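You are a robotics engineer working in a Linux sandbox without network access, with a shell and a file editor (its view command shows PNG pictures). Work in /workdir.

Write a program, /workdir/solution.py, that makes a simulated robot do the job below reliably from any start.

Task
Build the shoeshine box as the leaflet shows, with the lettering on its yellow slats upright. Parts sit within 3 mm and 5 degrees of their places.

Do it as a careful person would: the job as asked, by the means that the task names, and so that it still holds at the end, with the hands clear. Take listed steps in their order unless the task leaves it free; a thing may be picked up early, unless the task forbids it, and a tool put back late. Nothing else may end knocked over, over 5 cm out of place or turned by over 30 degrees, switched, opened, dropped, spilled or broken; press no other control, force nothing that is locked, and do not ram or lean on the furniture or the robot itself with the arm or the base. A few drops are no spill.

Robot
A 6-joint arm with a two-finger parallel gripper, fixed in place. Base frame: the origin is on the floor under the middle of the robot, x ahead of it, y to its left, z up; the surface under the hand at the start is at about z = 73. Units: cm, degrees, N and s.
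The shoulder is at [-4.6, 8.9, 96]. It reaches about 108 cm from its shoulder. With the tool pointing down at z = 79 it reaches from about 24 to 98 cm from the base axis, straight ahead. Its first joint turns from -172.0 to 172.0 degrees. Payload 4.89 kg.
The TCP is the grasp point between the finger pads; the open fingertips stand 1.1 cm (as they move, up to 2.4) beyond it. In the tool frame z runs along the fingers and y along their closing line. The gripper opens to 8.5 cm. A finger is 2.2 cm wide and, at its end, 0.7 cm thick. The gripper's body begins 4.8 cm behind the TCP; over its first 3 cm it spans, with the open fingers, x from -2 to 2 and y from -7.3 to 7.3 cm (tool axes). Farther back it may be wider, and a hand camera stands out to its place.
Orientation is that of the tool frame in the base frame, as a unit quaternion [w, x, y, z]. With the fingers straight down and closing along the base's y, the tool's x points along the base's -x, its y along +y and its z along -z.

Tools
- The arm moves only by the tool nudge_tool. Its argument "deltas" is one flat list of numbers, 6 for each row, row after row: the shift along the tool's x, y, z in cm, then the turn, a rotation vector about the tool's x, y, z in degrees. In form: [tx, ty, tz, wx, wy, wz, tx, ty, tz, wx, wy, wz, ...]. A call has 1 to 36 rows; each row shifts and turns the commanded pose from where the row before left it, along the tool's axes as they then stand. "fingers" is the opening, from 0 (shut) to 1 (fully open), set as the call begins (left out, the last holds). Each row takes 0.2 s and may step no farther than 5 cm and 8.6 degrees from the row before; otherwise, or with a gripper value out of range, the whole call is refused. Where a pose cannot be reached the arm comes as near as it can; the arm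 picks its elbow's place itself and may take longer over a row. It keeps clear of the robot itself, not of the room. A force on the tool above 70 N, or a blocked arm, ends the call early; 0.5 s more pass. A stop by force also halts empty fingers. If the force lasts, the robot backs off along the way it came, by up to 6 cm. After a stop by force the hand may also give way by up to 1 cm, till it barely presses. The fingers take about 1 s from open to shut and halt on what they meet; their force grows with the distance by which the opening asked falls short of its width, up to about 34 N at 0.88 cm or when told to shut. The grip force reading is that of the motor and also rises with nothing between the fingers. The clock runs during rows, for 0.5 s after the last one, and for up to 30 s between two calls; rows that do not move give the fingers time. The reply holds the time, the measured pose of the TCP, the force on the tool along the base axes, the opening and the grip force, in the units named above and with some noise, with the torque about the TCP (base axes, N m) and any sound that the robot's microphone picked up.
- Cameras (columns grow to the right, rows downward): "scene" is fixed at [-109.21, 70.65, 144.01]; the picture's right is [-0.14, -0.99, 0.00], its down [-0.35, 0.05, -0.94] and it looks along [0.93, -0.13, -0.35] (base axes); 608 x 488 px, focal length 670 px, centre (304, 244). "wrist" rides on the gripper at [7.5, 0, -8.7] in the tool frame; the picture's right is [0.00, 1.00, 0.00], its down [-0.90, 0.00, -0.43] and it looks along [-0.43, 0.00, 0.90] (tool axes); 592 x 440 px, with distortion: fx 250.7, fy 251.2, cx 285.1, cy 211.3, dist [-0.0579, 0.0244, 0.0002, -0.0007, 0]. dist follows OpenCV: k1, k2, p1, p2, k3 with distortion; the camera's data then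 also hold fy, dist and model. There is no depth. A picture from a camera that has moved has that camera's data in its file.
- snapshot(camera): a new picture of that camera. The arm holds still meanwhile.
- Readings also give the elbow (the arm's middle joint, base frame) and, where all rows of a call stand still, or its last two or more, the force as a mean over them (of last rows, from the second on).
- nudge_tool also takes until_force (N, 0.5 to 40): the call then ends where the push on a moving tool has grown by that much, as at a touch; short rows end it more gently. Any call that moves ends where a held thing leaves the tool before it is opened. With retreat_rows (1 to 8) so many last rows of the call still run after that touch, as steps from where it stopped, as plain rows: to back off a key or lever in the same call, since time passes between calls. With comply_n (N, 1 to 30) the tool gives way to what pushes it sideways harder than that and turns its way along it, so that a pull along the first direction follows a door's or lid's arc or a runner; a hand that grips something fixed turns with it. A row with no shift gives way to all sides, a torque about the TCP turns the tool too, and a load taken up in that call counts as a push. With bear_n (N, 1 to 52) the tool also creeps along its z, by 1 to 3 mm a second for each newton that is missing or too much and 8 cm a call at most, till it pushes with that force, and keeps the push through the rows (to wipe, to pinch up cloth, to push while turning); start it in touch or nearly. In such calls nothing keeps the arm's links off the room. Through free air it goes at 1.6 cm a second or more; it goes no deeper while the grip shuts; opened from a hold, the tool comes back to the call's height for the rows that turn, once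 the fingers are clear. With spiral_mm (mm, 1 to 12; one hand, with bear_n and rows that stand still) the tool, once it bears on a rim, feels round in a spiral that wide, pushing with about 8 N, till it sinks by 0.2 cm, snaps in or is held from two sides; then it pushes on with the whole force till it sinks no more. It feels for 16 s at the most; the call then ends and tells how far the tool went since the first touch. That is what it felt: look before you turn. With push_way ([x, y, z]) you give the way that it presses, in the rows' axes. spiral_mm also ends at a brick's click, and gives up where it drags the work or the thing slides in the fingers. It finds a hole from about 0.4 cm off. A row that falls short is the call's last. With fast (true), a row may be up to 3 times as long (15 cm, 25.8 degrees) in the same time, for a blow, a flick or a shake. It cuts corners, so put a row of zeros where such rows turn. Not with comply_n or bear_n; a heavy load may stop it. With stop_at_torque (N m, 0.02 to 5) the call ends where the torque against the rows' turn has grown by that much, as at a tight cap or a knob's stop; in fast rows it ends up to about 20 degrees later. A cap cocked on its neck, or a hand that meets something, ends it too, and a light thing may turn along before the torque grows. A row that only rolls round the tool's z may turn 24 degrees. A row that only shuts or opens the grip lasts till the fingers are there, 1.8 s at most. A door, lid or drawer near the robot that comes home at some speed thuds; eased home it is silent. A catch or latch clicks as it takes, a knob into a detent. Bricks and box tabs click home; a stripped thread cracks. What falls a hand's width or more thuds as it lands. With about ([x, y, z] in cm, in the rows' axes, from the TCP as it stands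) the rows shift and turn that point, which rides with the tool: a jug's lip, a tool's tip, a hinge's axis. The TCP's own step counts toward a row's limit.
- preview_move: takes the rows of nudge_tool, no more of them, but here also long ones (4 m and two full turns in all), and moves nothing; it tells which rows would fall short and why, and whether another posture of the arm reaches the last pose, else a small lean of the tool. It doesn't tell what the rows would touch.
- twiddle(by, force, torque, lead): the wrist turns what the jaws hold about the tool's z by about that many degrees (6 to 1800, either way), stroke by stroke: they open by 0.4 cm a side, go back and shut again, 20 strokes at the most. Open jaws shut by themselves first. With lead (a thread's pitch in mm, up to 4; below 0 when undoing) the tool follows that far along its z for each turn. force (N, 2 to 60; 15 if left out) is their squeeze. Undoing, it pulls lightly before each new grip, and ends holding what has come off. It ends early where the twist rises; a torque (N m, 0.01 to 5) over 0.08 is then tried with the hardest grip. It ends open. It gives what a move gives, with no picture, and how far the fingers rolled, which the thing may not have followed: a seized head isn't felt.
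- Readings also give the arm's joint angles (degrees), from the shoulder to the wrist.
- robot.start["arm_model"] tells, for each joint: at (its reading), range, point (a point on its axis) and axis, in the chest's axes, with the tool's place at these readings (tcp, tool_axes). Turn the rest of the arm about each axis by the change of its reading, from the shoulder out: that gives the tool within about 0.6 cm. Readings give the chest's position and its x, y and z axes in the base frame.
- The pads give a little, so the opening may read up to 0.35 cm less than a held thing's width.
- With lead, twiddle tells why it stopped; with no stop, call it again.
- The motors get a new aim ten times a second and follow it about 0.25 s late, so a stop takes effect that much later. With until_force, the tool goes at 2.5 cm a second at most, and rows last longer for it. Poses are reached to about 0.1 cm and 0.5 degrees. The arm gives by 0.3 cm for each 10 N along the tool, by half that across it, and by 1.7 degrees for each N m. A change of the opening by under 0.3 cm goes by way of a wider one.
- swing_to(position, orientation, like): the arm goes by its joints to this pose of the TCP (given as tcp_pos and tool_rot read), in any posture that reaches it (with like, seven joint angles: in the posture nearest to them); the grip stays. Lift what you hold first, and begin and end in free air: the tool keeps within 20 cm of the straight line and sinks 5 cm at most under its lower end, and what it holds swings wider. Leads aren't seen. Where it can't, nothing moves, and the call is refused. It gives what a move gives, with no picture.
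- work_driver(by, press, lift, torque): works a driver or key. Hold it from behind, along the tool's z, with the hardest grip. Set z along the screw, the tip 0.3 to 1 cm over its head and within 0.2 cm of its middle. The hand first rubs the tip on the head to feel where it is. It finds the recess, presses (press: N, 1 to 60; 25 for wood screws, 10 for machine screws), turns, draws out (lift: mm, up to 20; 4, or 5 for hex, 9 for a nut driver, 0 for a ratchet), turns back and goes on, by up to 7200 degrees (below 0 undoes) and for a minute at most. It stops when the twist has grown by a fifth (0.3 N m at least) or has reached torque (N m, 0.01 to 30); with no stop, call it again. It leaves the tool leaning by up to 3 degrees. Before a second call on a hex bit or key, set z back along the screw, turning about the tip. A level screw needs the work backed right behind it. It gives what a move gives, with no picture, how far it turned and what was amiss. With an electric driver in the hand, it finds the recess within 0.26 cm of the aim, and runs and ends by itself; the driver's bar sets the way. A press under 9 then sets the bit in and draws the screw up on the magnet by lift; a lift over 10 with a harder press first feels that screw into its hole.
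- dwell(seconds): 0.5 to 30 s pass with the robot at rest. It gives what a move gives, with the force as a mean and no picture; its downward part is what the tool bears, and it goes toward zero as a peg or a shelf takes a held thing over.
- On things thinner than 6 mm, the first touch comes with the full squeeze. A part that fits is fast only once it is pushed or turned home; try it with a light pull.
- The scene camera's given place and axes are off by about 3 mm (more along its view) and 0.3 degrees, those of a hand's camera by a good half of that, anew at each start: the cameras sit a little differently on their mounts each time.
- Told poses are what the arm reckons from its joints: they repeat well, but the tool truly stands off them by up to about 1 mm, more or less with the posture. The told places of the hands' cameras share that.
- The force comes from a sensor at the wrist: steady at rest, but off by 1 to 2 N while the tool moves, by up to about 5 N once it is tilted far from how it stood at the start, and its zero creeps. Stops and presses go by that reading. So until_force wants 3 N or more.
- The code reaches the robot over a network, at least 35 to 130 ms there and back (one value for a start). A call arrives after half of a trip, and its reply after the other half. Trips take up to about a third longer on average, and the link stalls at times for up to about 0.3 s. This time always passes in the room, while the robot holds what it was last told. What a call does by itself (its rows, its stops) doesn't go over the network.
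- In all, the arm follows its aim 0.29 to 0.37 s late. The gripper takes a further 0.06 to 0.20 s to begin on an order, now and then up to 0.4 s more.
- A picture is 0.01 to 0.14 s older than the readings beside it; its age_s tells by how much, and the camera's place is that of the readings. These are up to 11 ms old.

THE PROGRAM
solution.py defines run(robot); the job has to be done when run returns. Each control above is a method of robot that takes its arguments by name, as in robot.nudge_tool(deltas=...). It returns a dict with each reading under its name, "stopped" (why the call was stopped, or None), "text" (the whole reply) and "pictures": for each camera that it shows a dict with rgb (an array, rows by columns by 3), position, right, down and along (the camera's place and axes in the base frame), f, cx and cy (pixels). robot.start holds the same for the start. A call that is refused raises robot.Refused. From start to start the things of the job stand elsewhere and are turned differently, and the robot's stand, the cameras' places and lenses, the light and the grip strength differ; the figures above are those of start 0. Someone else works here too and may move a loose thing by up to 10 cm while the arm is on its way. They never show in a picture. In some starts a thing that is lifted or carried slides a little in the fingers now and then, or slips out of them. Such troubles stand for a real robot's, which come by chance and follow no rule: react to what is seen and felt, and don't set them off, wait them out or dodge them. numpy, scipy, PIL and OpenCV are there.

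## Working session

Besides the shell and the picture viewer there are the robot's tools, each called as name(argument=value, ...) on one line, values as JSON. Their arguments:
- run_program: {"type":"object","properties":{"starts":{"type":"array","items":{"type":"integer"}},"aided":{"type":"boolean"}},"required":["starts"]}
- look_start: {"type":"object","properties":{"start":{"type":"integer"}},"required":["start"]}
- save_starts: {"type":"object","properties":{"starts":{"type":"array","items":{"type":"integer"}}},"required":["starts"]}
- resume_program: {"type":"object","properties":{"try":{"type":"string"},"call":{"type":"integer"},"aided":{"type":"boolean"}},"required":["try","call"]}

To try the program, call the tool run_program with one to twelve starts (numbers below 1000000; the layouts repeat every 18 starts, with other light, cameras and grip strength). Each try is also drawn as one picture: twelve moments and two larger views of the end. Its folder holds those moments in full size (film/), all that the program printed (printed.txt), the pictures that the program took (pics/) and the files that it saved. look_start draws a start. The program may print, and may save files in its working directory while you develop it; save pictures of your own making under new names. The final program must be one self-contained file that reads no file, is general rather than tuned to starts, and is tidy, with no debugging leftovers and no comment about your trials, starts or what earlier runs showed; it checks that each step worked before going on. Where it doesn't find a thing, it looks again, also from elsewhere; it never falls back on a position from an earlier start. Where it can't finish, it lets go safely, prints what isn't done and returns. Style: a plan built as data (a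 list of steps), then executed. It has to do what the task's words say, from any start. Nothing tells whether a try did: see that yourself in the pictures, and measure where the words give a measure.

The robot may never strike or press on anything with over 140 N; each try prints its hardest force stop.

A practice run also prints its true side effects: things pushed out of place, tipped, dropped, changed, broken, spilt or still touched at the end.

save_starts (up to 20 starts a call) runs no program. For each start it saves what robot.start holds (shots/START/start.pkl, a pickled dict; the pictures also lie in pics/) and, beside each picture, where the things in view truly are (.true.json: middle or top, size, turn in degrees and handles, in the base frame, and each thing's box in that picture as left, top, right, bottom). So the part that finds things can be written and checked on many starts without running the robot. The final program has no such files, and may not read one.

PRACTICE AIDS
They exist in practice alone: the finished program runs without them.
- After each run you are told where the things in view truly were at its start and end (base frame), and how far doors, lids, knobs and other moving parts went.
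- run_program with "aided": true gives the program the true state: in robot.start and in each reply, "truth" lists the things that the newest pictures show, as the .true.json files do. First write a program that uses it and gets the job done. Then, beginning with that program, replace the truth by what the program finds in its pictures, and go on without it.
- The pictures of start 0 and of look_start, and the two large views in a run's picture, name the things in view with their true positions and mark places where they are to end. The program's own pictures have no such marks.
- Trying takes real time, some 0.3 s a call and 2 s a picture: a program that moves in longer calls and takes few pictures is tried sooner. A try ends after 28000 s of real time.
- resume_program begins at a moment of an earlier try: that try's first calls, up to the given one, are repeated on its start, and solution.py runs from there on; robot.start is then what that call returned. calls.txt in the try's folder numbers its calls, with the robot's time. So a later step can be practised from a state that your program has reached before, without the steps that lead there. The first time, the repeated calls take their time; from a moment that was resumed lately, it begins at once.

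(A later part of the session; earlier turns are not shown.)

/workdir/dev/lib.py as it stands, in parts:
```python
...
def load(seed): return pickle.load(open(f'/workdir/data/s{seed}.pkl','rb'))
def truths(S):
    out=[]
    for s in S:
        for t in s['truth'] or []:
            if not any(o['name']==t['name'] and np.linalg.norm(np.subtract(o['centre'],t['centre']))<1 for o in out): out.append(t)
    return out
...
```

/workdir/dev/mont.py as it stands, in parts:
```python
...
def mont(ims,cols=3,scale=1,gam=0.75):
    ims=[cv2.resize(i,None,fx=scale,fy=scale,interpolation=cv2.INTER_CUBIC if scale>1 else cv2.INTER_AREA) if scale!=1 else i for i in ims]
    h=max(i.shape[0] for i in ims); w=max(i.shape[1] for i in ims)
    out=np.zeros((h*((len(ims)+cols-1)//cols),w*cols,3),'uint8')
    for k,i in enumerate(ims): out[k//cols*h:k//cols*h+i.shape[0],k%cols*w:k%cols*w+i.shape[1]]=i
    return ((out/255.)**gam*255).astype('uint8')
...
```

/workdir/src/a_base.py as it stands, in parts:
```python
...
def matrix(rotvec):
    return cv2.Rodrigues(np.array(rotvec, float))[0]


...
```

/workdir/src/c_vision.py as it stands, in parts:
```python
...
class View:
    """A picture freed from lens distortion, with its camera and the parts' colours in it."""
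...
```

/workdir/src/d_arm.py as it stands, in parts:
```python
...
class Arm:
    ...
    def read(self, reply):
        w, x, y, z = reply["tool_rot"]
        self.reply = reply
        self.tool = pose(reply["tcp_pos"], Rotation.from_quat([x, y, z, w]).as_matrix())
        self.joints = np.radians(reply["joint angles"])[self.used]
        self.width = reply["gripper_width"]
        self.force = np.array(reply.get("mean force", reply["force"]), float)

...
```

```bash
cd /workdir; cat src/c_vision.py src/d_arm.py dev/lib.py dev/fit0.py dev/mkref.py; cat solution.py | tail -80
```

```text
# ---------------------------------------------------------------- pictures

class Thing:
    """A part and its pose, as far as that is known."""

    def __init__(self, shape, T=None):
        self.shape, self.T = shape, T

    @property
    def middle(self):
        return apply(self.T, self.shape.middle)


class View:
    """A picture freed from lens distortion, with its camera and the parts' colours in it."""
    MARGIN = 10

    def __init__(self, picture, mount, tool=None, width=None):
        self.mount, self.tool, self.width = mount, tool, width
        axes = np.transpose([picture["right"], picture["down"], picture["along"]])
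        self.told = pose(picture["position"], Rotation.from_matrix(axes).as_matrix())
        f, cx, cy = picture["f"], picture["cx"] - 0.5, picture["cy"] - 0.5
        self.f, self.centre = f, np.array([cx, cy]) + self.MARGIN
        lens = np.array([[f, 0, cx], [0, picture.get("fy", f), cy], [0, 0, 1]])
        ideal = np.array([[f, 0, self.centre[0]], [0, f, self.centre[1]], [0, 0, 1]])
        rgb = np.asarray(picture["rgb"], np.uint8)
        self.size = np.array(rgb.shape[1::-1]) + 2 * self.MARGIN
        maps = cv2.initUndistortRectifyMap(lens, np.array(picture.get("dist", [0.0] * 5), float), None, ideal,
                                           tuple(self.size), cv2.CV_32FC1)
        self.image = cv2.remap(rgb, *maps, cv2.INTER_CUBIC, borderMode=cv2.BORDER_REPLICATE)
        self.clear = cv2.remap(np.ones(rgb.shape[:2], np.uint8), *maps, cv2.INTER_NEAREST)
        if tool is not None:
            self.clear &= 1 - cv2.dilate(self.hand_outline(), np.ones((9, 9), np.uint8))
        self.clear = cv2.erode(self.clear, np.ones((5, 5), np.uint8), borderValue=0)

    @property
    def camera(self):
        return self.told @ self.mount

    def project(self, points):
        local = apply(inv(self.camera), points)
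        return local[..., :2] / np.maximum(local[..., 2:], 0.5) * self.f + self.centre, local

    def rays(self, pixels):
        flat = (np.asarray(pixels, float) - self.centre) / self.f
        return np.c_[flat, np.ones(len(flat))] @ self.camera[:3, :3].T

    def at(self, layer, pixels):
        """A layer's values at the nearest pixels."""
        pixels = np.clip(np.rint(pixels), 0, self.size - 1).astype(int)
        return layer[pixels[..., 1], pixels[..., 0]]

    def outline(self, solids, T):
        mask = np.zeros(self.size[::-1], np.uint8)
        for corners in solids:
            pixels, local = self.project(apply(T, corners))
            if local[:, 2].min() > 0.5:
                cv2.fillConvexPoly(mask, cv2.convexHull(np.rint(pixels * 4).astype(np.int32)), 1, shift=2)
        return mask

    def hand_outline(self):
        return self.outline(hand_shape(self.width).solids[:11], self.tool)


def hidden(view, points, things):
    """Which of the points lie behind one of the things."""
    eye = view.camera[:3, 3]
    rays = points - eye
    rays *= 1 - 0.06 / np.linalg.norm(rays, axis=1, keepdims=True)
    result = np.zeros(len(points), bool)
    for thing in things:
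        result |= thing.shape.hit(apply(inv(thing.T), eye), rays @ thing.T[:3, :3]) < 1
    return result


def visible_edges(view, shape, T, others):
    """The edge samples that a view shows, and for each whether it lies on an outline or on a crease."""
    facing = np.einsum("ijk,ik->ij", shape.edge_normals, unit(apply(inv(T), view.camera[:3, 3]) - shape.edge))
    points = apply(T, shape.edge)
    pixels, local = view.project(points)
    keep = np.flatnonzero((facing.max(1) > 0) & (local[:, 2] > 2) & (view.at(view.clear, pixels) > 0))
    keep = keep[~hidden(view, points[keep] + 0.02 * shape.edge_normals[keep].sum(1) @ T[:3, :3].T,
                        [Thing(shape, T)] + list(others))]
    return keep, facing[keep].min(1) <= 0


def sample(layer, pixels):
    pixels = pixels.astype(np.float32)
    return cv2.remap(layer, pixels[..., 0], pixels[..., 1], cv2.INTER_LINEAR, borderMode=cv2.BORDER_REPLICATE)


# ---------------------------------------------------------------- the arm

class Arm:
    """Moves the tool by rows and keeps the newest readings."""

    def __init__(self, robot):
        self.robot = robot
        model = robot.start["arm_model"]
        self.used = [i for i, axis in enumerate(model["axis"]) if np.any(axis)]
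        chest = pose(robot.start["chest position"], np.transpose(robot.start["chest axes"]))
        self.axes = unit(np.array(model["axis"])[self.used] @ chest[:3, :3].T)
        self.pivots = apply(chest, np.array(model["point"])[self.used])
        self.zero = np.radians(model["at"])[self.used]
        self.limits = np.radians(model["range"])[self.used]
        tool = Rotation.from_matrix(np.transpose(model["tool_axes"])).as_matrix()
        self.home = chest @ pose(model["tcp"], tool)
        self.base = self.pivots[0, :2]
        self.read(robot.start)
        self.aim = self.tool.copy()

    def read(self, reply):
        w, x, y, z = reply["tool_rot"]
        self.reply = reply
        self.tool = pose(reply["tcp_pos"], Rotation.from_quat([x, y, z, w]).as_matrix())
        self.joints = np.radians(reply["joint angles"])[self.used]
        self.width = reply["gripper_width"]
        self.force = np.array(reply.get("mean force", reply["force"]), float)

    def chain(self, joints):
        """The pose that each link has moved by, from the shoulder out."""
        links, T = [], np.eye(4)
        for axis, pivot, angle in zip(self.axes, self.pivots, joints - self.zero):
            R = matrix(axis * angle)
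            T = T @ pose(pivot - R @ pivot, R)
            links.append(T)
        return links

    def polar(self, T):
        """Bearing, radius, height, lean and roll of a tool pose; the roll stays off the wrist's stop."""
        offset = T[:2, 3] - self.base
        lean, yaw = lean_and_yaw(T @ DOWN)
        radius = np.linalg.norm(offset)
        first_joint = heading(offset) - np.degrees(np.arcsin(min(1.0, 2.7 / radius)))
        return np.r_[heading(offset), radius, T[2, 3], lean, wrap(yaw - first_joint) + first_joint]

    def from_polar(self, state):
        bearing, radius, height = np.radians(state[0]), state[1], state[2]
        xy = self.base + radius * np.array([np.cos(bearing), np.sin(bearing)])
        return hand_pose([*xy, height], state[6], state[3:6])

    def arc(self, A, B):
        """Poses from A to B that go round the robot's base."""
        a, b = self.polar(A), self.polar(B)
        length = np.hypot(np.radians(b[0] - a[0]) * max(a[1], b[1]), np.linalg.norm((b - a)[1:3]))
        angle = np.hypot(b[6] - a[6], np.degrees(np.linalg.norm((b - a)[3:6])))
        n = int(max(length / 3.5, angle / 7.0)) + 1
        return [self.from_polar(a + (b - a) * k / n) for k in range(1, n + 1)]

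    @staticmethod
    def line(A, B, step=3.0):
        distance, angle = gap(A, B)
        n = int(max(distance / step, angle / (2.0 * step))) + 1
        way, spin = B[:3, 3] - A[:3, 3], rotvec(inv(A) @ B)
        return [pose(A[:3, 3] + way * k / n, A[:3, :3] @ matrix(spin * k / n)) for k in range(1, n + 1)]

    def follow(self, path, **options):
        """Runs through the poses; tells whether the last one was reached without a stop."""
        for first in range(0, len(path), 36):
            rows = []
            for T in path[first:first + 36]:
                step = inv(self.aim) @ T
                rows += [*step[:3, 3], *np.degrees(rotvec(step))]
                self.aim = T
            self.read(self.robot.nudge_tool(deltas=[float(v) for v in rows], **options))
            distance, angle = gap(self.tool, self.aim)
            if self.reply["stopped"] or distance > 0.8 or angle > 2.5:
                self.aim = self.tool.copy()
                return False
        return True
import glob,sys,pickle,json,time,os
os.environ.setdefault('OPENBLAS_NUM_THREADS','1')
for _f in sorted(glob.glob('/workdir/src/*.py')): exec(compile(open(_f).read(),_f,'exec'))
sys.path.insert(0,'/workdir/dev'); from mont import mont
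np.set_printoptions(precision=3,suppress=True,linewidth=170)
SHAPES={s.name:s for s in (FLOOR,PANEL,SLAT,NOTCHED,DIVIDER,TOP,SOLE,HEEL)}
def load(seed): return pickle.load(open(f'/workdir/data/s{seed}.pkl','rb'))
def truths(S):
    out=[]
    for s in S:
        for t in s['truth'] or []:
            if not any(o['name']==t['name'] and np.linalg.norm(np.subtract(o['centre'],t['centre']))<1 for o in out): out.append(t)
    return out
def truth_poses(t):
    sh=SHAPES[t['name']]; out=[]
    for ax in ([X,-X,Y,-Y] if 0<t['tilt']<10 else [X,-X] if t['tilt'] else [X]):
        T=pose(t['centre'])@turn(Z,t['yaw'])@turn(ax,t['tilt'])@pose(-sh.middle); out.append(T)
    return out
def draw(view,things,scale=2,held=None,col=(0,255,0)):
    im=cv2.resize(np.clip(view.image[:,:,::-1],0,255).astype('uint8'),None,fx=scale,fy=scale,interpolation=cv2.INTER_CUBIC)
    for th in things:
        if th.T is None: continue
        e=visible_edges(view,th.shape,th.T,[o for o in things if o is not th and o.T is not None])
        uv,_=view.project(apply(th.T,th.shape.edge[e[0]]))
        for (u,v),s in zip(uv,e[1]): cv2.circle(im,(int(((u+.5)*scale-.5)*16),int(((v+.5)*scale-.5)*16)),10,col if s else (255,0,255),-1,cv2.LINE_AA,4)
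    return im
def match0(view,shape,T,others,reach):
    keep,rim=visible_edges(view,shape,T,others)
    if reach>2.5: keep=keep[rim]; rim=rim[rim]
    if len(keep)<3: return None
    P=apply(T,shape.edge[keep]); uv,local=view.project(P)
    t=view.project(P+0.1*shape.edge_way[keep]@T[:3,:3].T)[0]-uv
    L=np.linalg.norm(t,axis=1); t=unit(t); n=t[:,::-1]*[1,-1]
    s=np.arange(-reach-1,reach+1.01,0.5)
    if not hasattr(view,'fl'): view.fl=view.image.astype('f4')
    prof=sum(sample(view.fl,uv[:,None]+s[None,:,None]*n[:,None]+k*t[:,None]) for k in (-1,0,1))/3
    d=prof[:,2:]-prof[:,:-2]; m=d.mean(2,keepdims=True)
    g=np.sqrt(m[...,0]**2+3*((d-m)**2).sum(2)); s=s[1:-1]
    peak=(g[:,1:-1]>=g[:,:-2])&(g[:,1:-1]>g[:,2:])
    sc=np.minimum(g[:,1:-1],40)*peak*np.exp(-0.5*(s[1:-1]/(0.7*reach))**2)
    k=sc.argmax(1)+1; i=np.arange(len(k)); a,b,c=g[i,k-1],g[i,k],g[i,k+1]
    r=s[k]+0.5*np.clip(0.5*(a-c)/(a-2*b+c-1e-6),-.5,.5)
    w=np.clip((b-3)/12,0,1)*(sc.max(1)>0)*np.minimum(1,L*2)*np.where(rim,1,0.5)
    gc=np.c_[n,-(n*local[:,:2]).sum(1)/local[:,2]]*view.f/local[:,2:]
    return P,local,gc,r,w,keep
def adjust0(things,views,mount,reaches,allthings=None,free=True):
    N=6*len(things)+6; res={}
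    for reach in reaches:
        rows=[]
        for i,th in enumerate(things):
            for v in views:
                m=match0(v,th.shape,th.T,[o for o in allthings or things if o is not th],reach)
                if m is None: continue
                P,local,gc,r,w,keep=m; gw=gc@v.camera[:3,:3].T
                rows.append((i,np.c_[gw,np.cross(P-th.middle,gw),-gc,-np.cross(local,gc)],r,w))
        x=np.zeros(N)
        for it in range(4):
            H=np.diag(np.tile([1,1,1,50,50,50.],N//6)); b=np.zeros(N)
            if not free: H[-6:,-6:]+=np.eye(6)*1e12
            else:
                pr=np.array([1/.04]*3+[1/.003**2]*3)*10; H[-6:,-6:]+=np.diag(pr); b[-6:]-=pr*np.r_[mount[:3,3],rotvec(mount)]
            res={}
            for i,J,r,w in rows:
                idx=np.r_[6*i:6*i+6,N-6:N]; e=r-J@x[idx]; ww=w/(1+(e/(0.25*reach))**2)**(2 if it else 1)
                H[np.ix_(idx,idx)]+=J.T@(J*ww[:,None]); b[idx]+=J.T@(ww*r); res.setdefault(i,[]).append(np.abs(e[w>.3]))
            x=np.linalg.solve(H,b)
        for i,th in enumerate(things):
            c=th.middle; th.T=pose(c+x[6*i:6*i+3],matrix(x[6*i+3:6*i+6]))@pose(-c)@th.T
        mount[:]=mount@pose(x[-6:-3],matrix(x[-3:]))
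    return {i:np.median(np.concatenate(r)) for i,r in res.items()}
exec(open('/workdir/dev/lib.py').read()); exec(open('/workdir/dev/fit0.py').read())
ref={}
for seed in [4]+[s for s in range(18,36) if s!=22]:
    S=load(seed); mount=np.eye(4)
    V=[View(s['pic'],mount,s['tool'],8.5) for s in S if s['tag']=='survey']
    tr=[t for t in truths(S) if t['name'] in SHAPES]
    things=[Thing(SHAPES[t['name']],truth_poses(t)[0]) for t in tr]
    adjust0([th for th,t in zip(things,tr) if t['tilt']==0],V,mount,[4,3,2],things)
    for th,t in zip(things,tr):
        if t['tilt']:
            best=[]
            for T in truth_poses(t):
                th.T=T; res=adjust0([th],V,mount,[3,2,2,1.5],things,False)
                sc=0
                for v in V:
                    m=match0(v,th.shape,th.T,[o for o in things if o is not th],1.5)
                    if m: sc+=(m[4]*(np.abs(m[3])<0.5)).sum()
                best.append((sc-50*gap(th.T,T)[0],th.T))
            th.T=max(best,key=lambda b:b[0])[1]
    res=adjust0(things,V,mount,[2,1.5,1.5])
    err=np.array([th.middle-t['centre'] for th,t in zip(things,tr)])
    print(seed,len(tr),mount[:3,3],np.degrees(rotvec(mount)),'mean',err.mean(0),'max',np.abs(err-err.mean(0)).max(0),'dt',np.round([tilt(th.T)-min(t['tilt'],180-t['tilt']) for th,t in zip(things,tr)]).astype(int).tolist())
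    ref[seed]=(mount,[(t.shape.name,t.T) for t in things])
pickle.dump(ref,open('data/ref.pkl','wb'))
        self.reply = reply
        self.tool = pose(reply["tcp_pos"], Rotation.from_quat([x, y, z, w]).as_matrix())
        self.joints = np.radians(reply["joint angles"])[self.used]
        self.width = reply["gripper_width"]
        self.force = np.array(reply.get("mean force", reply["force"]), float)

    def chain(self, joints):
        """The pose that each link has moved by, from the shoulder out."""
        links, T = [], np.eye(4)
        for axis, pivot, angle in zip(self.axes, self.pivots, joints - self.zero):
            R = matrix(axis * angle)
            T = T @ pose(pivot - R @ pivot, R)
            links.append(T)
        return links

    def polar(self, T):
        """Bearing, radius, height, lean and roll of a tool pose; the roll stays off the wrist's stop."""
        offset = T[:2, 3] - self.base
        lean, yaw = lean_and_yaw(T @ DOWN)
        radius = np.linalg.norm(offset)
        first_joint = heading(offset) - np.degrees(np.arcsin(min(1.0, 2.7 / radius)))
        return np.r_[heading(offset), radius, T[2, 3], lean, wrap(yaw - first_joint) + first_joint]

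    def from_polar(self, state):
        bearing, radius, height = np.radians(state[0]), state[1], state[2]
        xy = self.base + radius * np.array([np.cos(bearing), np.sin(bearing)])
        return hand_pose([*xy, height], state[6], state[3:6])

    def arc(self, A, B):
        """Poses from A to B that go round the robot's base."""
        a, b = self.polar(A), self.polar(B)
        length = np.hypot(np.radians(b[0] - a[0]) * max(a[1], b[1]), np.linalg.norm((b - a)[1:3]))
        angle = np.hypot(b[6] - a[6], np.degrees(np.linalg.norm((b - a)[3:6])))
        n = int(max(length / 3.5, angle / 7.0)) + 1
        return [self.from_polar(a + (b - a) * k / n) for k in range(1, n + 1)]

    @staticmethod
    def line(A, B, step=3.0):
        distance, angle = gap(A, B)
        n = int(max(distance / step, angle / (2.0 * step))) + 1
        way, spin = B[:3, 3] - A[:3, 3], rotvec(inv(A) @ B)
        return [pose(A[:3, 3] + way * k / n, A[:3, :3] @ matrix(spin * k / n)) for k in range(1, n + 1)]

    def follow(self, path, **options):
        """Runs through the poses; tells whether the last one was reached without a stop."""
        for first in range(0, len(path), 36):
            rows = []
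            for T in path[first:first + 36]:
                step = inv(self.aim) @ T
                rows += [*step[:3, 3], *np.degrees(rotvec(step))]
                self.aim = T
            self.read(self.robot.nudge_tool(deltas=[float(v) for v in rows], **options))
            distance, angle = gap(self.tool, self.aim)
            if self.reply["stopped"] or distance > 0.8 or angle > 2.5:
                self.aim = self.tool.copy()
                return False
        return True
import pickle
def run(robot):
    a=Arm(robot); shots=[]
    sc=robot.start['pictures']['scene']
    def shot(tag,cam='wrist'):
        r=robot.snapshot(camera=cam); shots.append(dict(tag=tag,pic=r['pictures'][cam],tool=a.tool,w=a.width))
    def go(T,**k): a.follow(a.arc(a.aim,T)+[T],**k)
    def ln(T,**k): a.follow(a.line(a.aim,T,2)+[T],**k)
    def show(x,y,z,yaw,f,dz,dists):
        G=hand_pose([x,y,z],yaw); H=hand_pose([x,y,110],yaw)
        go(H,fingers=f); ln(G); a.follow([a.aim],fingers=0); shot('w'); ln(H)
        for d,yw in dists:
            p=np.array(sc['position'])+d*unit(np.array(sc['along'])+0.2*Z)+dz*Z
            go(hand_pose(p,yw+heading(sc['along']))); a.follow([a.aim]*2); shot('s','scene')
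        go(H); ln(raised(G,0.1)); a.follow([a.aim],fingers=f); ln(H)
    show(20.4,46.7,77.6,49,0.35,3,[(27,90),(27,175)])
    show(8.9,58.7,78.1,45,0.35,3,[(27,90),(27,175)])
    show(16.1,82.9,76.8,111,0.85,2,[(22,90),(22,180)])
    show(54.7,33.9,82.5,45,0.3,5,[(27,90),(27,175)])
    show(42.9,20.4,89.5,45,0.4,4,[(30,90),(30,175)])
    show(48.2,15.1,89.5,45,0.4,13,[(30,90),(30,175)])
    show(2.6,69.8,76.6,45,0.85,2,[(32,90)])
    pickle.dump(shots,open('shots.pkl','wb'))
```

```bash
cd /workdir; python3 - <<'E'
exec(open('dev/lib.py').read())
S=load(4)
for t in truths(S): print(t)
print(S[0]['pic'].keys())
ims=[s['pic']['rgb'][:,:,::-1] for s in S[:12]]
ims=[cv2.resize(i,(592,440)) for i in ims]
cv2.imwrite('v/a.png',np.vstack([np.hstack(ims[i:i+3]) for i in range(0,12,3)]))
E
cat dev/mont.py; cat runs/008_start4/calls.txt | head -30
```

```text
{'name': 'floor board', 'centre': [33.1, 36.0, 73.8], 'size': [27.0, 16.4, 1.6], 'yaw': 39.0, 'tilt': 0, 'foot_top_z': [73.0, 74.6]}
{'name': 'end panel', 'centre': [42.9, 20.4, 81.4], 'size': [2.0, 14.8, 16.1], 'yaw': -45.0, 'tilt': 0, 'foot_top_z': [73.3, 89.4]}
{'name': 'end panel', 'centre': [48.2, 15.1, 81.4], 'size': [2.0, 14.8, 16.1], 'yaw': -45.0, 'tilt': 0, 'foot_top_z': [73.3, 89.4]}
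{'name': 'yellow slat', 'centre': [20.4, 46.7, 74.7], 'size': [20.7, 0.8, 3.5], 'yaw': 49.0, 'tilt': 0, 'foot_top_z': [73.0, 76.5]}
{'name': 'notched slat', 'centre': [8.9, 58.7, 75.2], 'size': [20.7, 0.8, 3.5], 'yaw': 45.0, 'tilt': 0, 'foot_top_z': [73.5, 77.0]}
{'name': 'yellow slat', 'centre': [12.4, 52.5, 75.2], 'size': [20.7, 0.8, 3.5], 'yaw': 49.0, 'tilt': 0, 'foot_top_z': [73.5, 77.0]}
{'name': 'notched slat', 'centre': [5.9, 65.8, 74.7], 'size': [20.7, 0.8, 3.5], 'yaw': 43.0, 'tilt': 0, 'foot_top_z': [73.0, 76.5]}
{'name': 'divider', 'centre': [54.7, 33.9, 77.6], 'size': [0.6, 13.8, 8.2], 'yaw': -45.0, 'tilt': 0, 'foot_top_z': [73.5, 81.7]}
{'name': 'divider', 'centre': [58.1, 30.5, 77.6], 'size': [0.6, 13.8, 8.2], 'yaw': -45.0, 'tilt': 0, 'foot_top_z': [73.5, 81.7]}
{'name': 'divider', 'centre': [61.5, 27.2, 77.6], 'size': [0.6, 13.8, 8.2], 'yaw': -45.0, 'tilt': 0, 'foot_top_z': [73.5, 81.7]}
{'name': 'top board', 'centre': [2.6, 69.8, 75.1], 'size': [25.6, 5.6, 1.4], 'yaw': 45.0, 'tilt': 0, 'foot_top_z': [74.4, 75.8]}
{'name': 'sole tread', 'centre': [43.3, 52.7, 74.2], 'size': [10.7, 5.7, 2.4], 'yaw': -46.0, 'tilt': 0, 'foot_top_z': [73.0, 75.4]}
{'name': 'heel tread', 'centre': [16.1, 82.9, 74.6], 'size': [7.4, 5.1, 3.0], 'yaw': 111.0, 'tilt': 3, 'foot_top_z': [72.9, 76.4]}
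{'name': 'leaflet', 'centre': [59.6, 61.2, 86.3], 'size': [42.0, 19.3, 26.5], 'yaw': -45.0, 'tilt': 0, 'foot_top_z': [73.0, 99.5]}
dict_keys(['position', 'right', 'down', 'along', 'f', 'cx', 'cy', 'age_s', 'rgb'])
import sys,pickle,cv2,numpy as np
def mont(ims,cols=3,scale=1,gam=0.75):
    ims=[cv2.resize(i,None,fx=scale,fy=scale,interpolation=cv2.INTER_CUBIC if scale>1 else cv2.INTER_AREA) if scale!=1 else i for i in ims]
    h=max(i.shape[0] for i in ims); w=max(i.shape[1] for i in ims)
    out=np.zeros((h*((len(ims)+cols-1)//cols),w*cols,3),'uint8')
    for k,i in enumerate(ims): out[k//cols*h:k//cols*h+i.shape[0],k%cols*w:k%cols*w+i.shape[1]]=i
    return ((out/255.)**gam*255).astype('uint8')
if __name__=='__main__':
    S=pickle.load(open(sys.argv[1],'rb')); idx=eval(sys.argv[2]); cols=int(sys.argv[3]); sc=float(sys.argv[4])
    ims=[]
    for i in idx:
        im=S[i]['pic']['rgb'][:,:,::-1].copy()
        if len(sys.argv)>5: x0,y0,x1,y1=eval(sys.argv[5]); im=im[y0:y1,x0:x1].copy()
        cv2.putText(im,str(i),(3,14),0,0.5,(0,255,0),1); ims.append(im)
    cv2.imwrite('v/a.png',mont(ims,cols,sc))
1 2.5 s nudge_tool
2 6.7 s nudge_tool
3 8.2 s nudge_tool
4 8.2 s snapshot
5 12.5 s nudge_tool
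6 17.1 s nudge_tool
7 18.2 s nudge_tool
8 18.2 s snapshot
9 21.7 s nudge_tool
10 22.7 s nudge_tool
11 22.8 s snapshot
12 27.4 s nudge_tool
13 31.7 s nudge_tool
14 33.0 s nudge_tool
15 37.2 s nudge_tool
16 39.2 s nudge_tool
17 43.3 s nudge_tool
18 44.8 s nudge_tool
19 44.8 s snapshot
20 48.9 s nudge_tool
21 52.5 s nudge_tool
22 53.6 s nudge_tool
23 53.6 s snapshot
24 57.1 s nudge_tool
25 58.1 s nudge_tool
26 58.2 s snapshot
27 62.8 s nudge_tool
28 66.9 s nudge_tool
29 68.1 s nudge_tool
30 72.2 s nudge_tool
```

View /workdir/v/a.png

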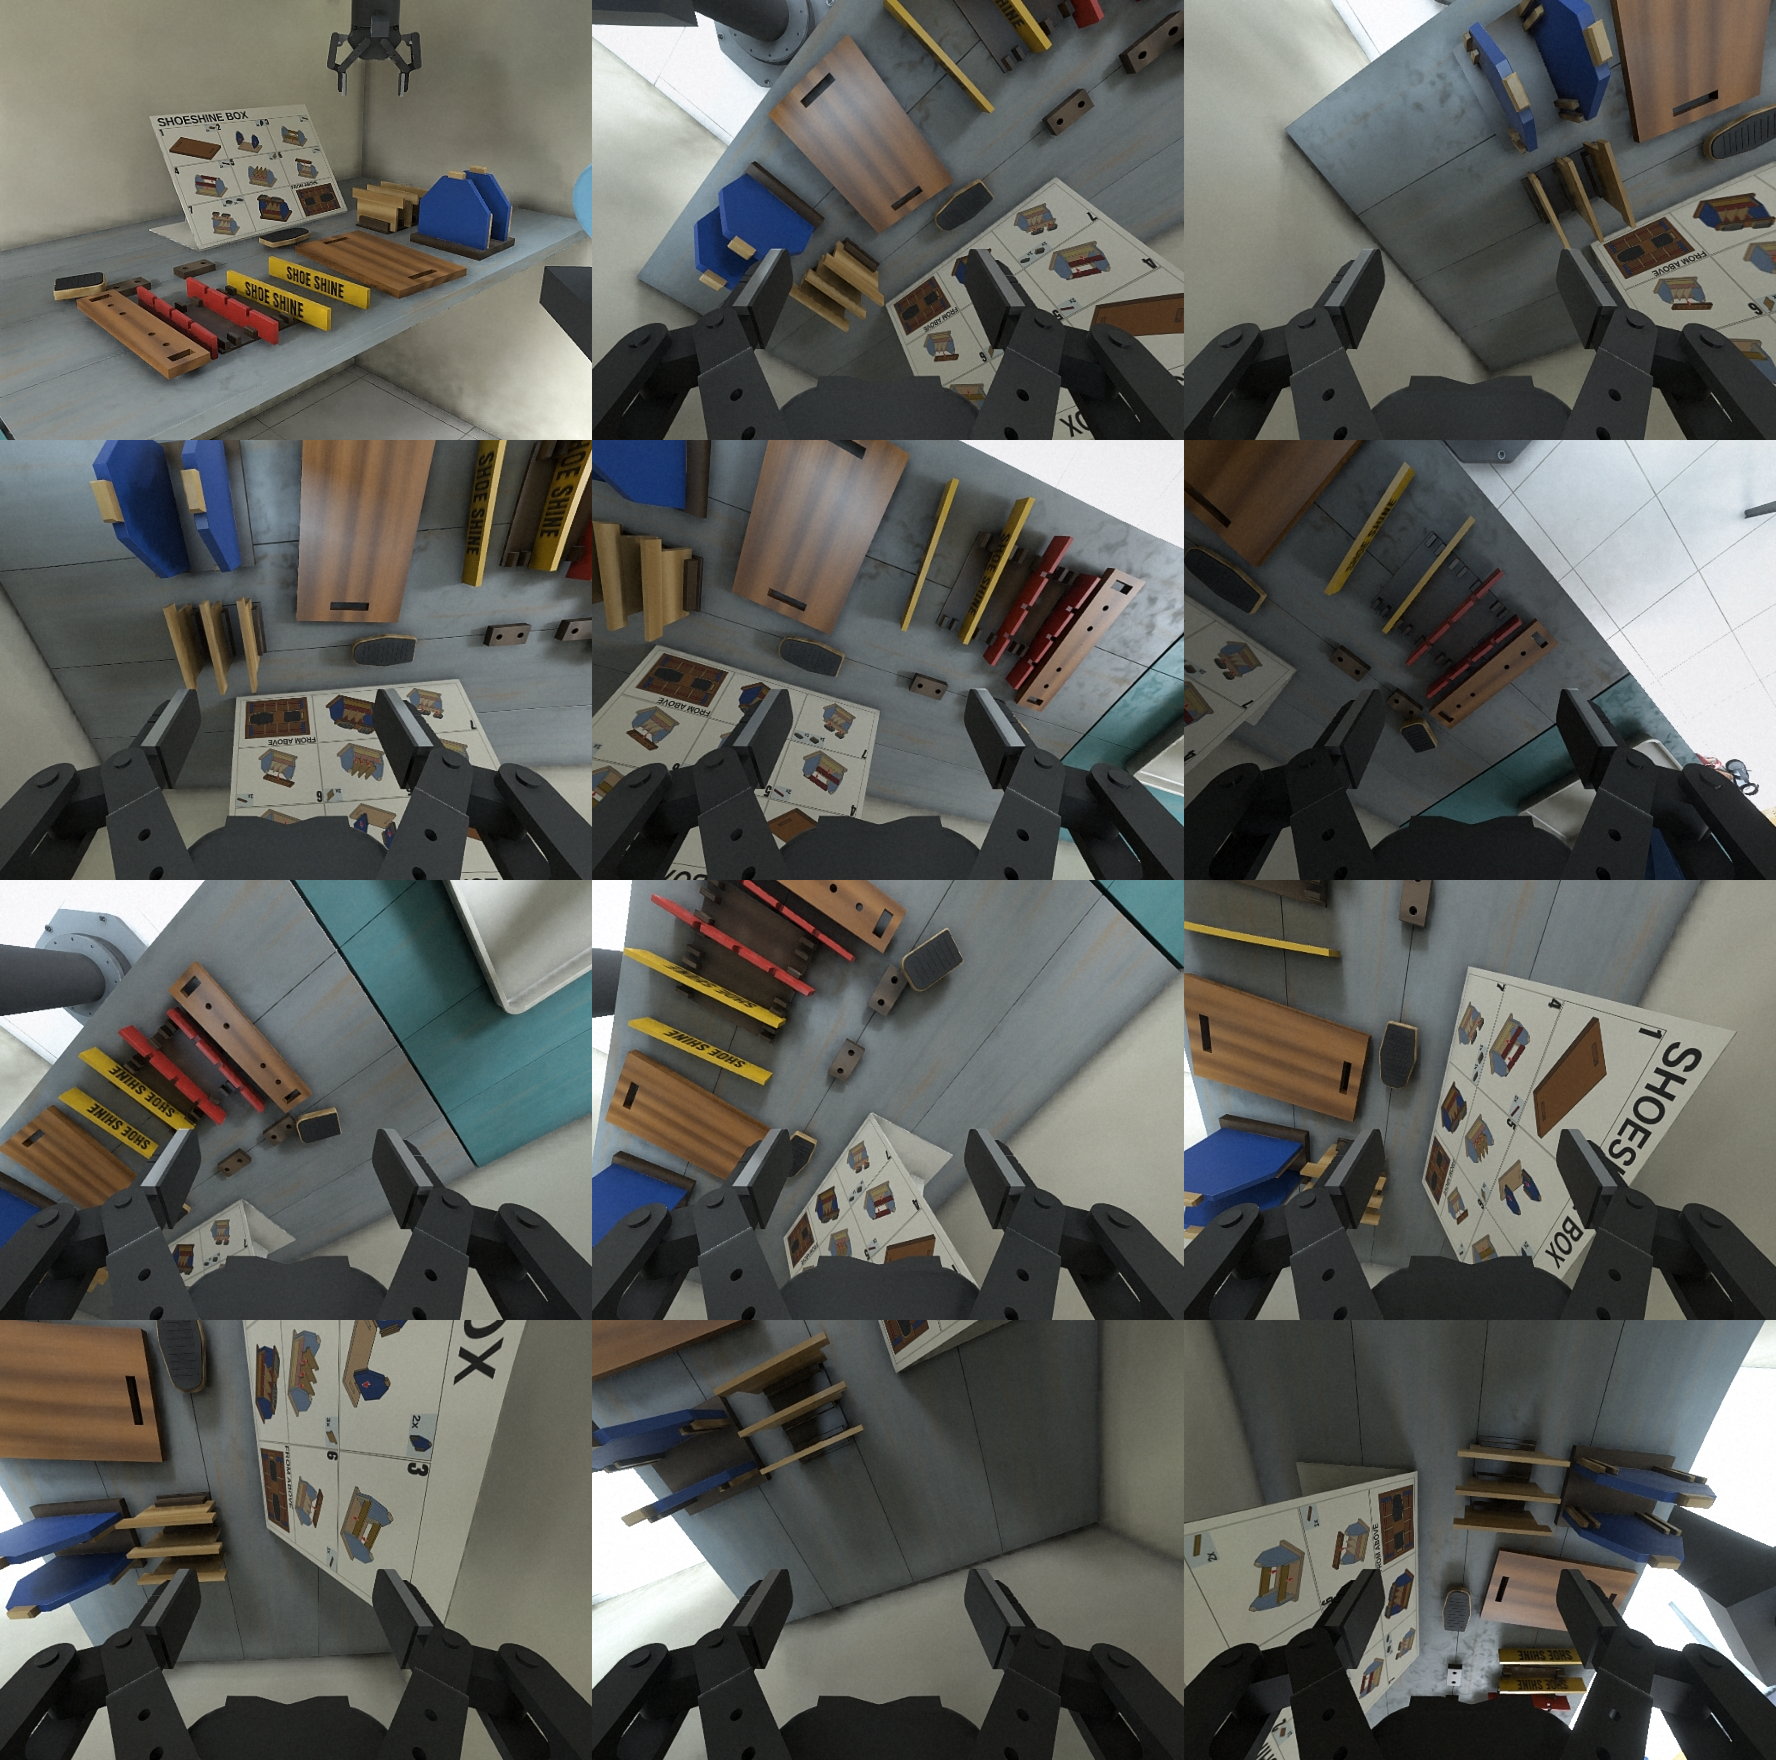

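```bash
cd /workdir; python3 - <<'E'
exec(open('dev/lib.py').read())
R=matrix([0,0,-np.pi/4])
for seed in [4]+[s for s in range(18,36) if s!=22]:
    S=load(seed); tr=truths(S)
    L=[t for t in tr if t['name']=='leaflet'][0]; P=min([t for t in tr if t['name']=='end panel'],key=lambda t:t['centre'][0])
    print(seed,L['centre'],L['yaw'],L['size'],np.subtract(L['centre'],P['centre']),P['yaw'])
import pickle
st=pickle.load(open('shots/4/start.pkl','rb'))
for k,v in st['arm_model'].items(): print(k,v)
print(st.keys())
S=load(4)
ims=[]
ref=pickle.load(open('data/ref.pkl','rb'))
for i in (8,9,12):
    v=View(S[i]['pic'],ref[4][0],S[i]['tool'],8.5); ims.append(v.image[:,:,::-1])
cv2.imwrite('v/a.png',mont(ims,3,1))
E
cat dev/ortho.py
```

```text
4 [59.6, 61.2, 86.3] -45.0 [42.0, 19.3, 26.5] [16.7 40.8  4.9] -45.0
18 [70.8, 71.2, 86.3] -42.0 [42.0, 19.3, 26.5] [10.3 47.3  4.9] -45.0
19 [66.7, 60.3, 86.3] -57.0 [42.0, 19.3, 26.5] [20.3 36.4  4.9] -45.0
20 [73.8, 71.6, 86.3] -48.0 [42.0, 19.3, 26.5] [16.8 44.2  4.9] -45.0
21 [76.2, 77.3, 86.3] -45.0 [42.0, 19.3, 26.5] [15.7 46.3  4.9] -45.0
23 [70.6, 71.4, 86.3] -46.0 [42.0, 19.3, 26.5] [10.1 47.5  4.9] -45.0
24 [78.3, 54.7, 86.3] -39.0 [42.0, 19.3, 26.5] [17.8 37.9  4.9] -45.0
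25 [67.1, 63.3, 86.3] -36.0 [42.0, 19.3, 26.5] [20.7 39.4  4.9] -45.0
26 [66.5, 73.0, 86.3] -44.0 [42.0, 19.3, 26.5] [16.6 45.6  4.9] -45.0
27 [65.8, 78.2, 86.3] -54.0 [42.0, 19.3, 26.5] [12.3 47.2  4.9] -45.0
28 [71.0, 56.4, 86.3] -42.0 [42.0, 19.3, 26.5] [17.5 39.6  4.9] -45.0
29 [76.0, 54.2, 86.3] -47.0 [42.0, 19.3, 26.5] [19.  40.9  4.9] -45.0
30 [63.9, 64.5, 86.3] -56.0 [42.0, 19.3, 26.5] [17.5 40.6  4.9] -45.0
31 [67.5, 61.0, 86.3] -37.0 [42.0, 19.3, 26.5] [21.1 37.1  4.9] -45.0
32 [58.7, 69.6, 86.3] -44.0 [42.0, 19.3, 26.5] [12.3 45.7  4.9] -45.0
33 [71.8, 70.9, 86.3] -57.0 [42.0, 19.3, 26.5] [21.9 36.4  4.9] -45.0
34 [70.1, 64.0, 86.3] -35.0 [42.0, 19.3, 26.5] [16.6 40.1  4.9] -45.0
35 [57.0, 64.7, 86.3] -45.0 [42.0, 19.3, 26.5] [14.1 44.3  4.9] -45.0
at [38.33, -5.66, 0.0, 107.34, 101.68, 90.01, 38.29]
range [[-170.0, 170.0], [-95.0, 112.0], [0.0, 0.0], [2.0, 164.0], [-66.0, 273.0], [-170.0, 170.0], [-175.0, 175.0]]
point [[6.0, 0.0, 0.0], [-2.56, 10.83, 0.0], [-2.56, 10.83, 0.0], [2.28, -2.05, 42.29], [32.39, 21.76, 34.36], [24.52, 31.72, 34.36], [32.36, 37.92, 24.36]]
axis [[0.0, 0.0, 1.0], [-0.6202, 0.7845, 0.0], [0.0, 0.0, 0.0], [-0.6202, 0.7845, 0.0], [0.6202, -0.7845, 0.0], [-0.7845, -0.6202, 0.0], [0.0001, -0.0002, -1.0]]
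slides [False, False, False, False, False, False, False]
tcp [32.36, 37.92, 10.15]
tool_axes [[-1.0, -0.0007, -0.0001], [-0.0007, 1.0, -0.0002], [0.0001, -0.0002, -1.0]]
dict_keys(['stopped', 'text', 'time', 'tcp_pos', 'tool_rot', 'force', 'ft_torque', 'gripper_width', 'gripper_force', 'joint angles', 'elbow', 'chest position', 'chest axes', 'pictures', 'arm_model'])
import numpy as np,cv2,pickle,sys
sys.path.insert(0,'/workdir/dev'); from mont import mont
def proj(pic,P):
    Rc=np.stack([pic['right'],pic['down'],pic['along']]); Q=(P-pic['position'])@Rc.T
    x,y=Q[...,0]/Q[...,2],Q[...,1]/Q[...,2]
    if 'dist' in pic:
        k1,k2,p1,p2,k3=pic['dist']; r=x*x+y*y; s=1+k1*r+k2*r*r+k3*r**3
        x,y=x*s+2*p1*x*y+p2*(r+2*x*x),y*s+p1*(r+2*y*y)+2*p2*x*y
    return x*pic['f']+pic['cx']-0.5,y*pic.get('fy',pic['f'])+pic['cy']-0.5
def ortho(pic,o,a,b,ar,br,s=40,grid=True):
    A,B=np.meshgrid(np.arange(ar[0],ar[1],1/s),np.arange(br[0],br[1],1/s))
    P=np.array(o)+A[...,None]*np.array(a)+B[...,None]*np.array(b)
    u,v=proj(pic,P); im=cv2.remap(pic['rgb'][:,:,::-1].copy(),u.astype('f4'),v.astype('f4'),cv2.INTER_CUBIC)
    if grid:
        for i in range(int(np.ceil(ar[0])),int(ar[1])+1):
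            for j in range(int(np.ceil(br[0])),int(br[1])+1):
                x,y=int(round((i-ar[0])*s)),int(round((j-br[0])*s)); cv2.drawMarker(im,(x,y),(0,255,0) if i and j else (0,0,255),cv2.MARKER_CROSS,3)
            cv2.putText(im,str(i),(int((i-ar[0])*s)-4,10),0,0.35,(0,255,0))
        for j in range(int(np.ceil(br[0])),int(br[1])+1): cv2.putText(im,str(j),(0,int((j-br[0])*s)+4),0,0.35,(0,255,0))
    return im
```

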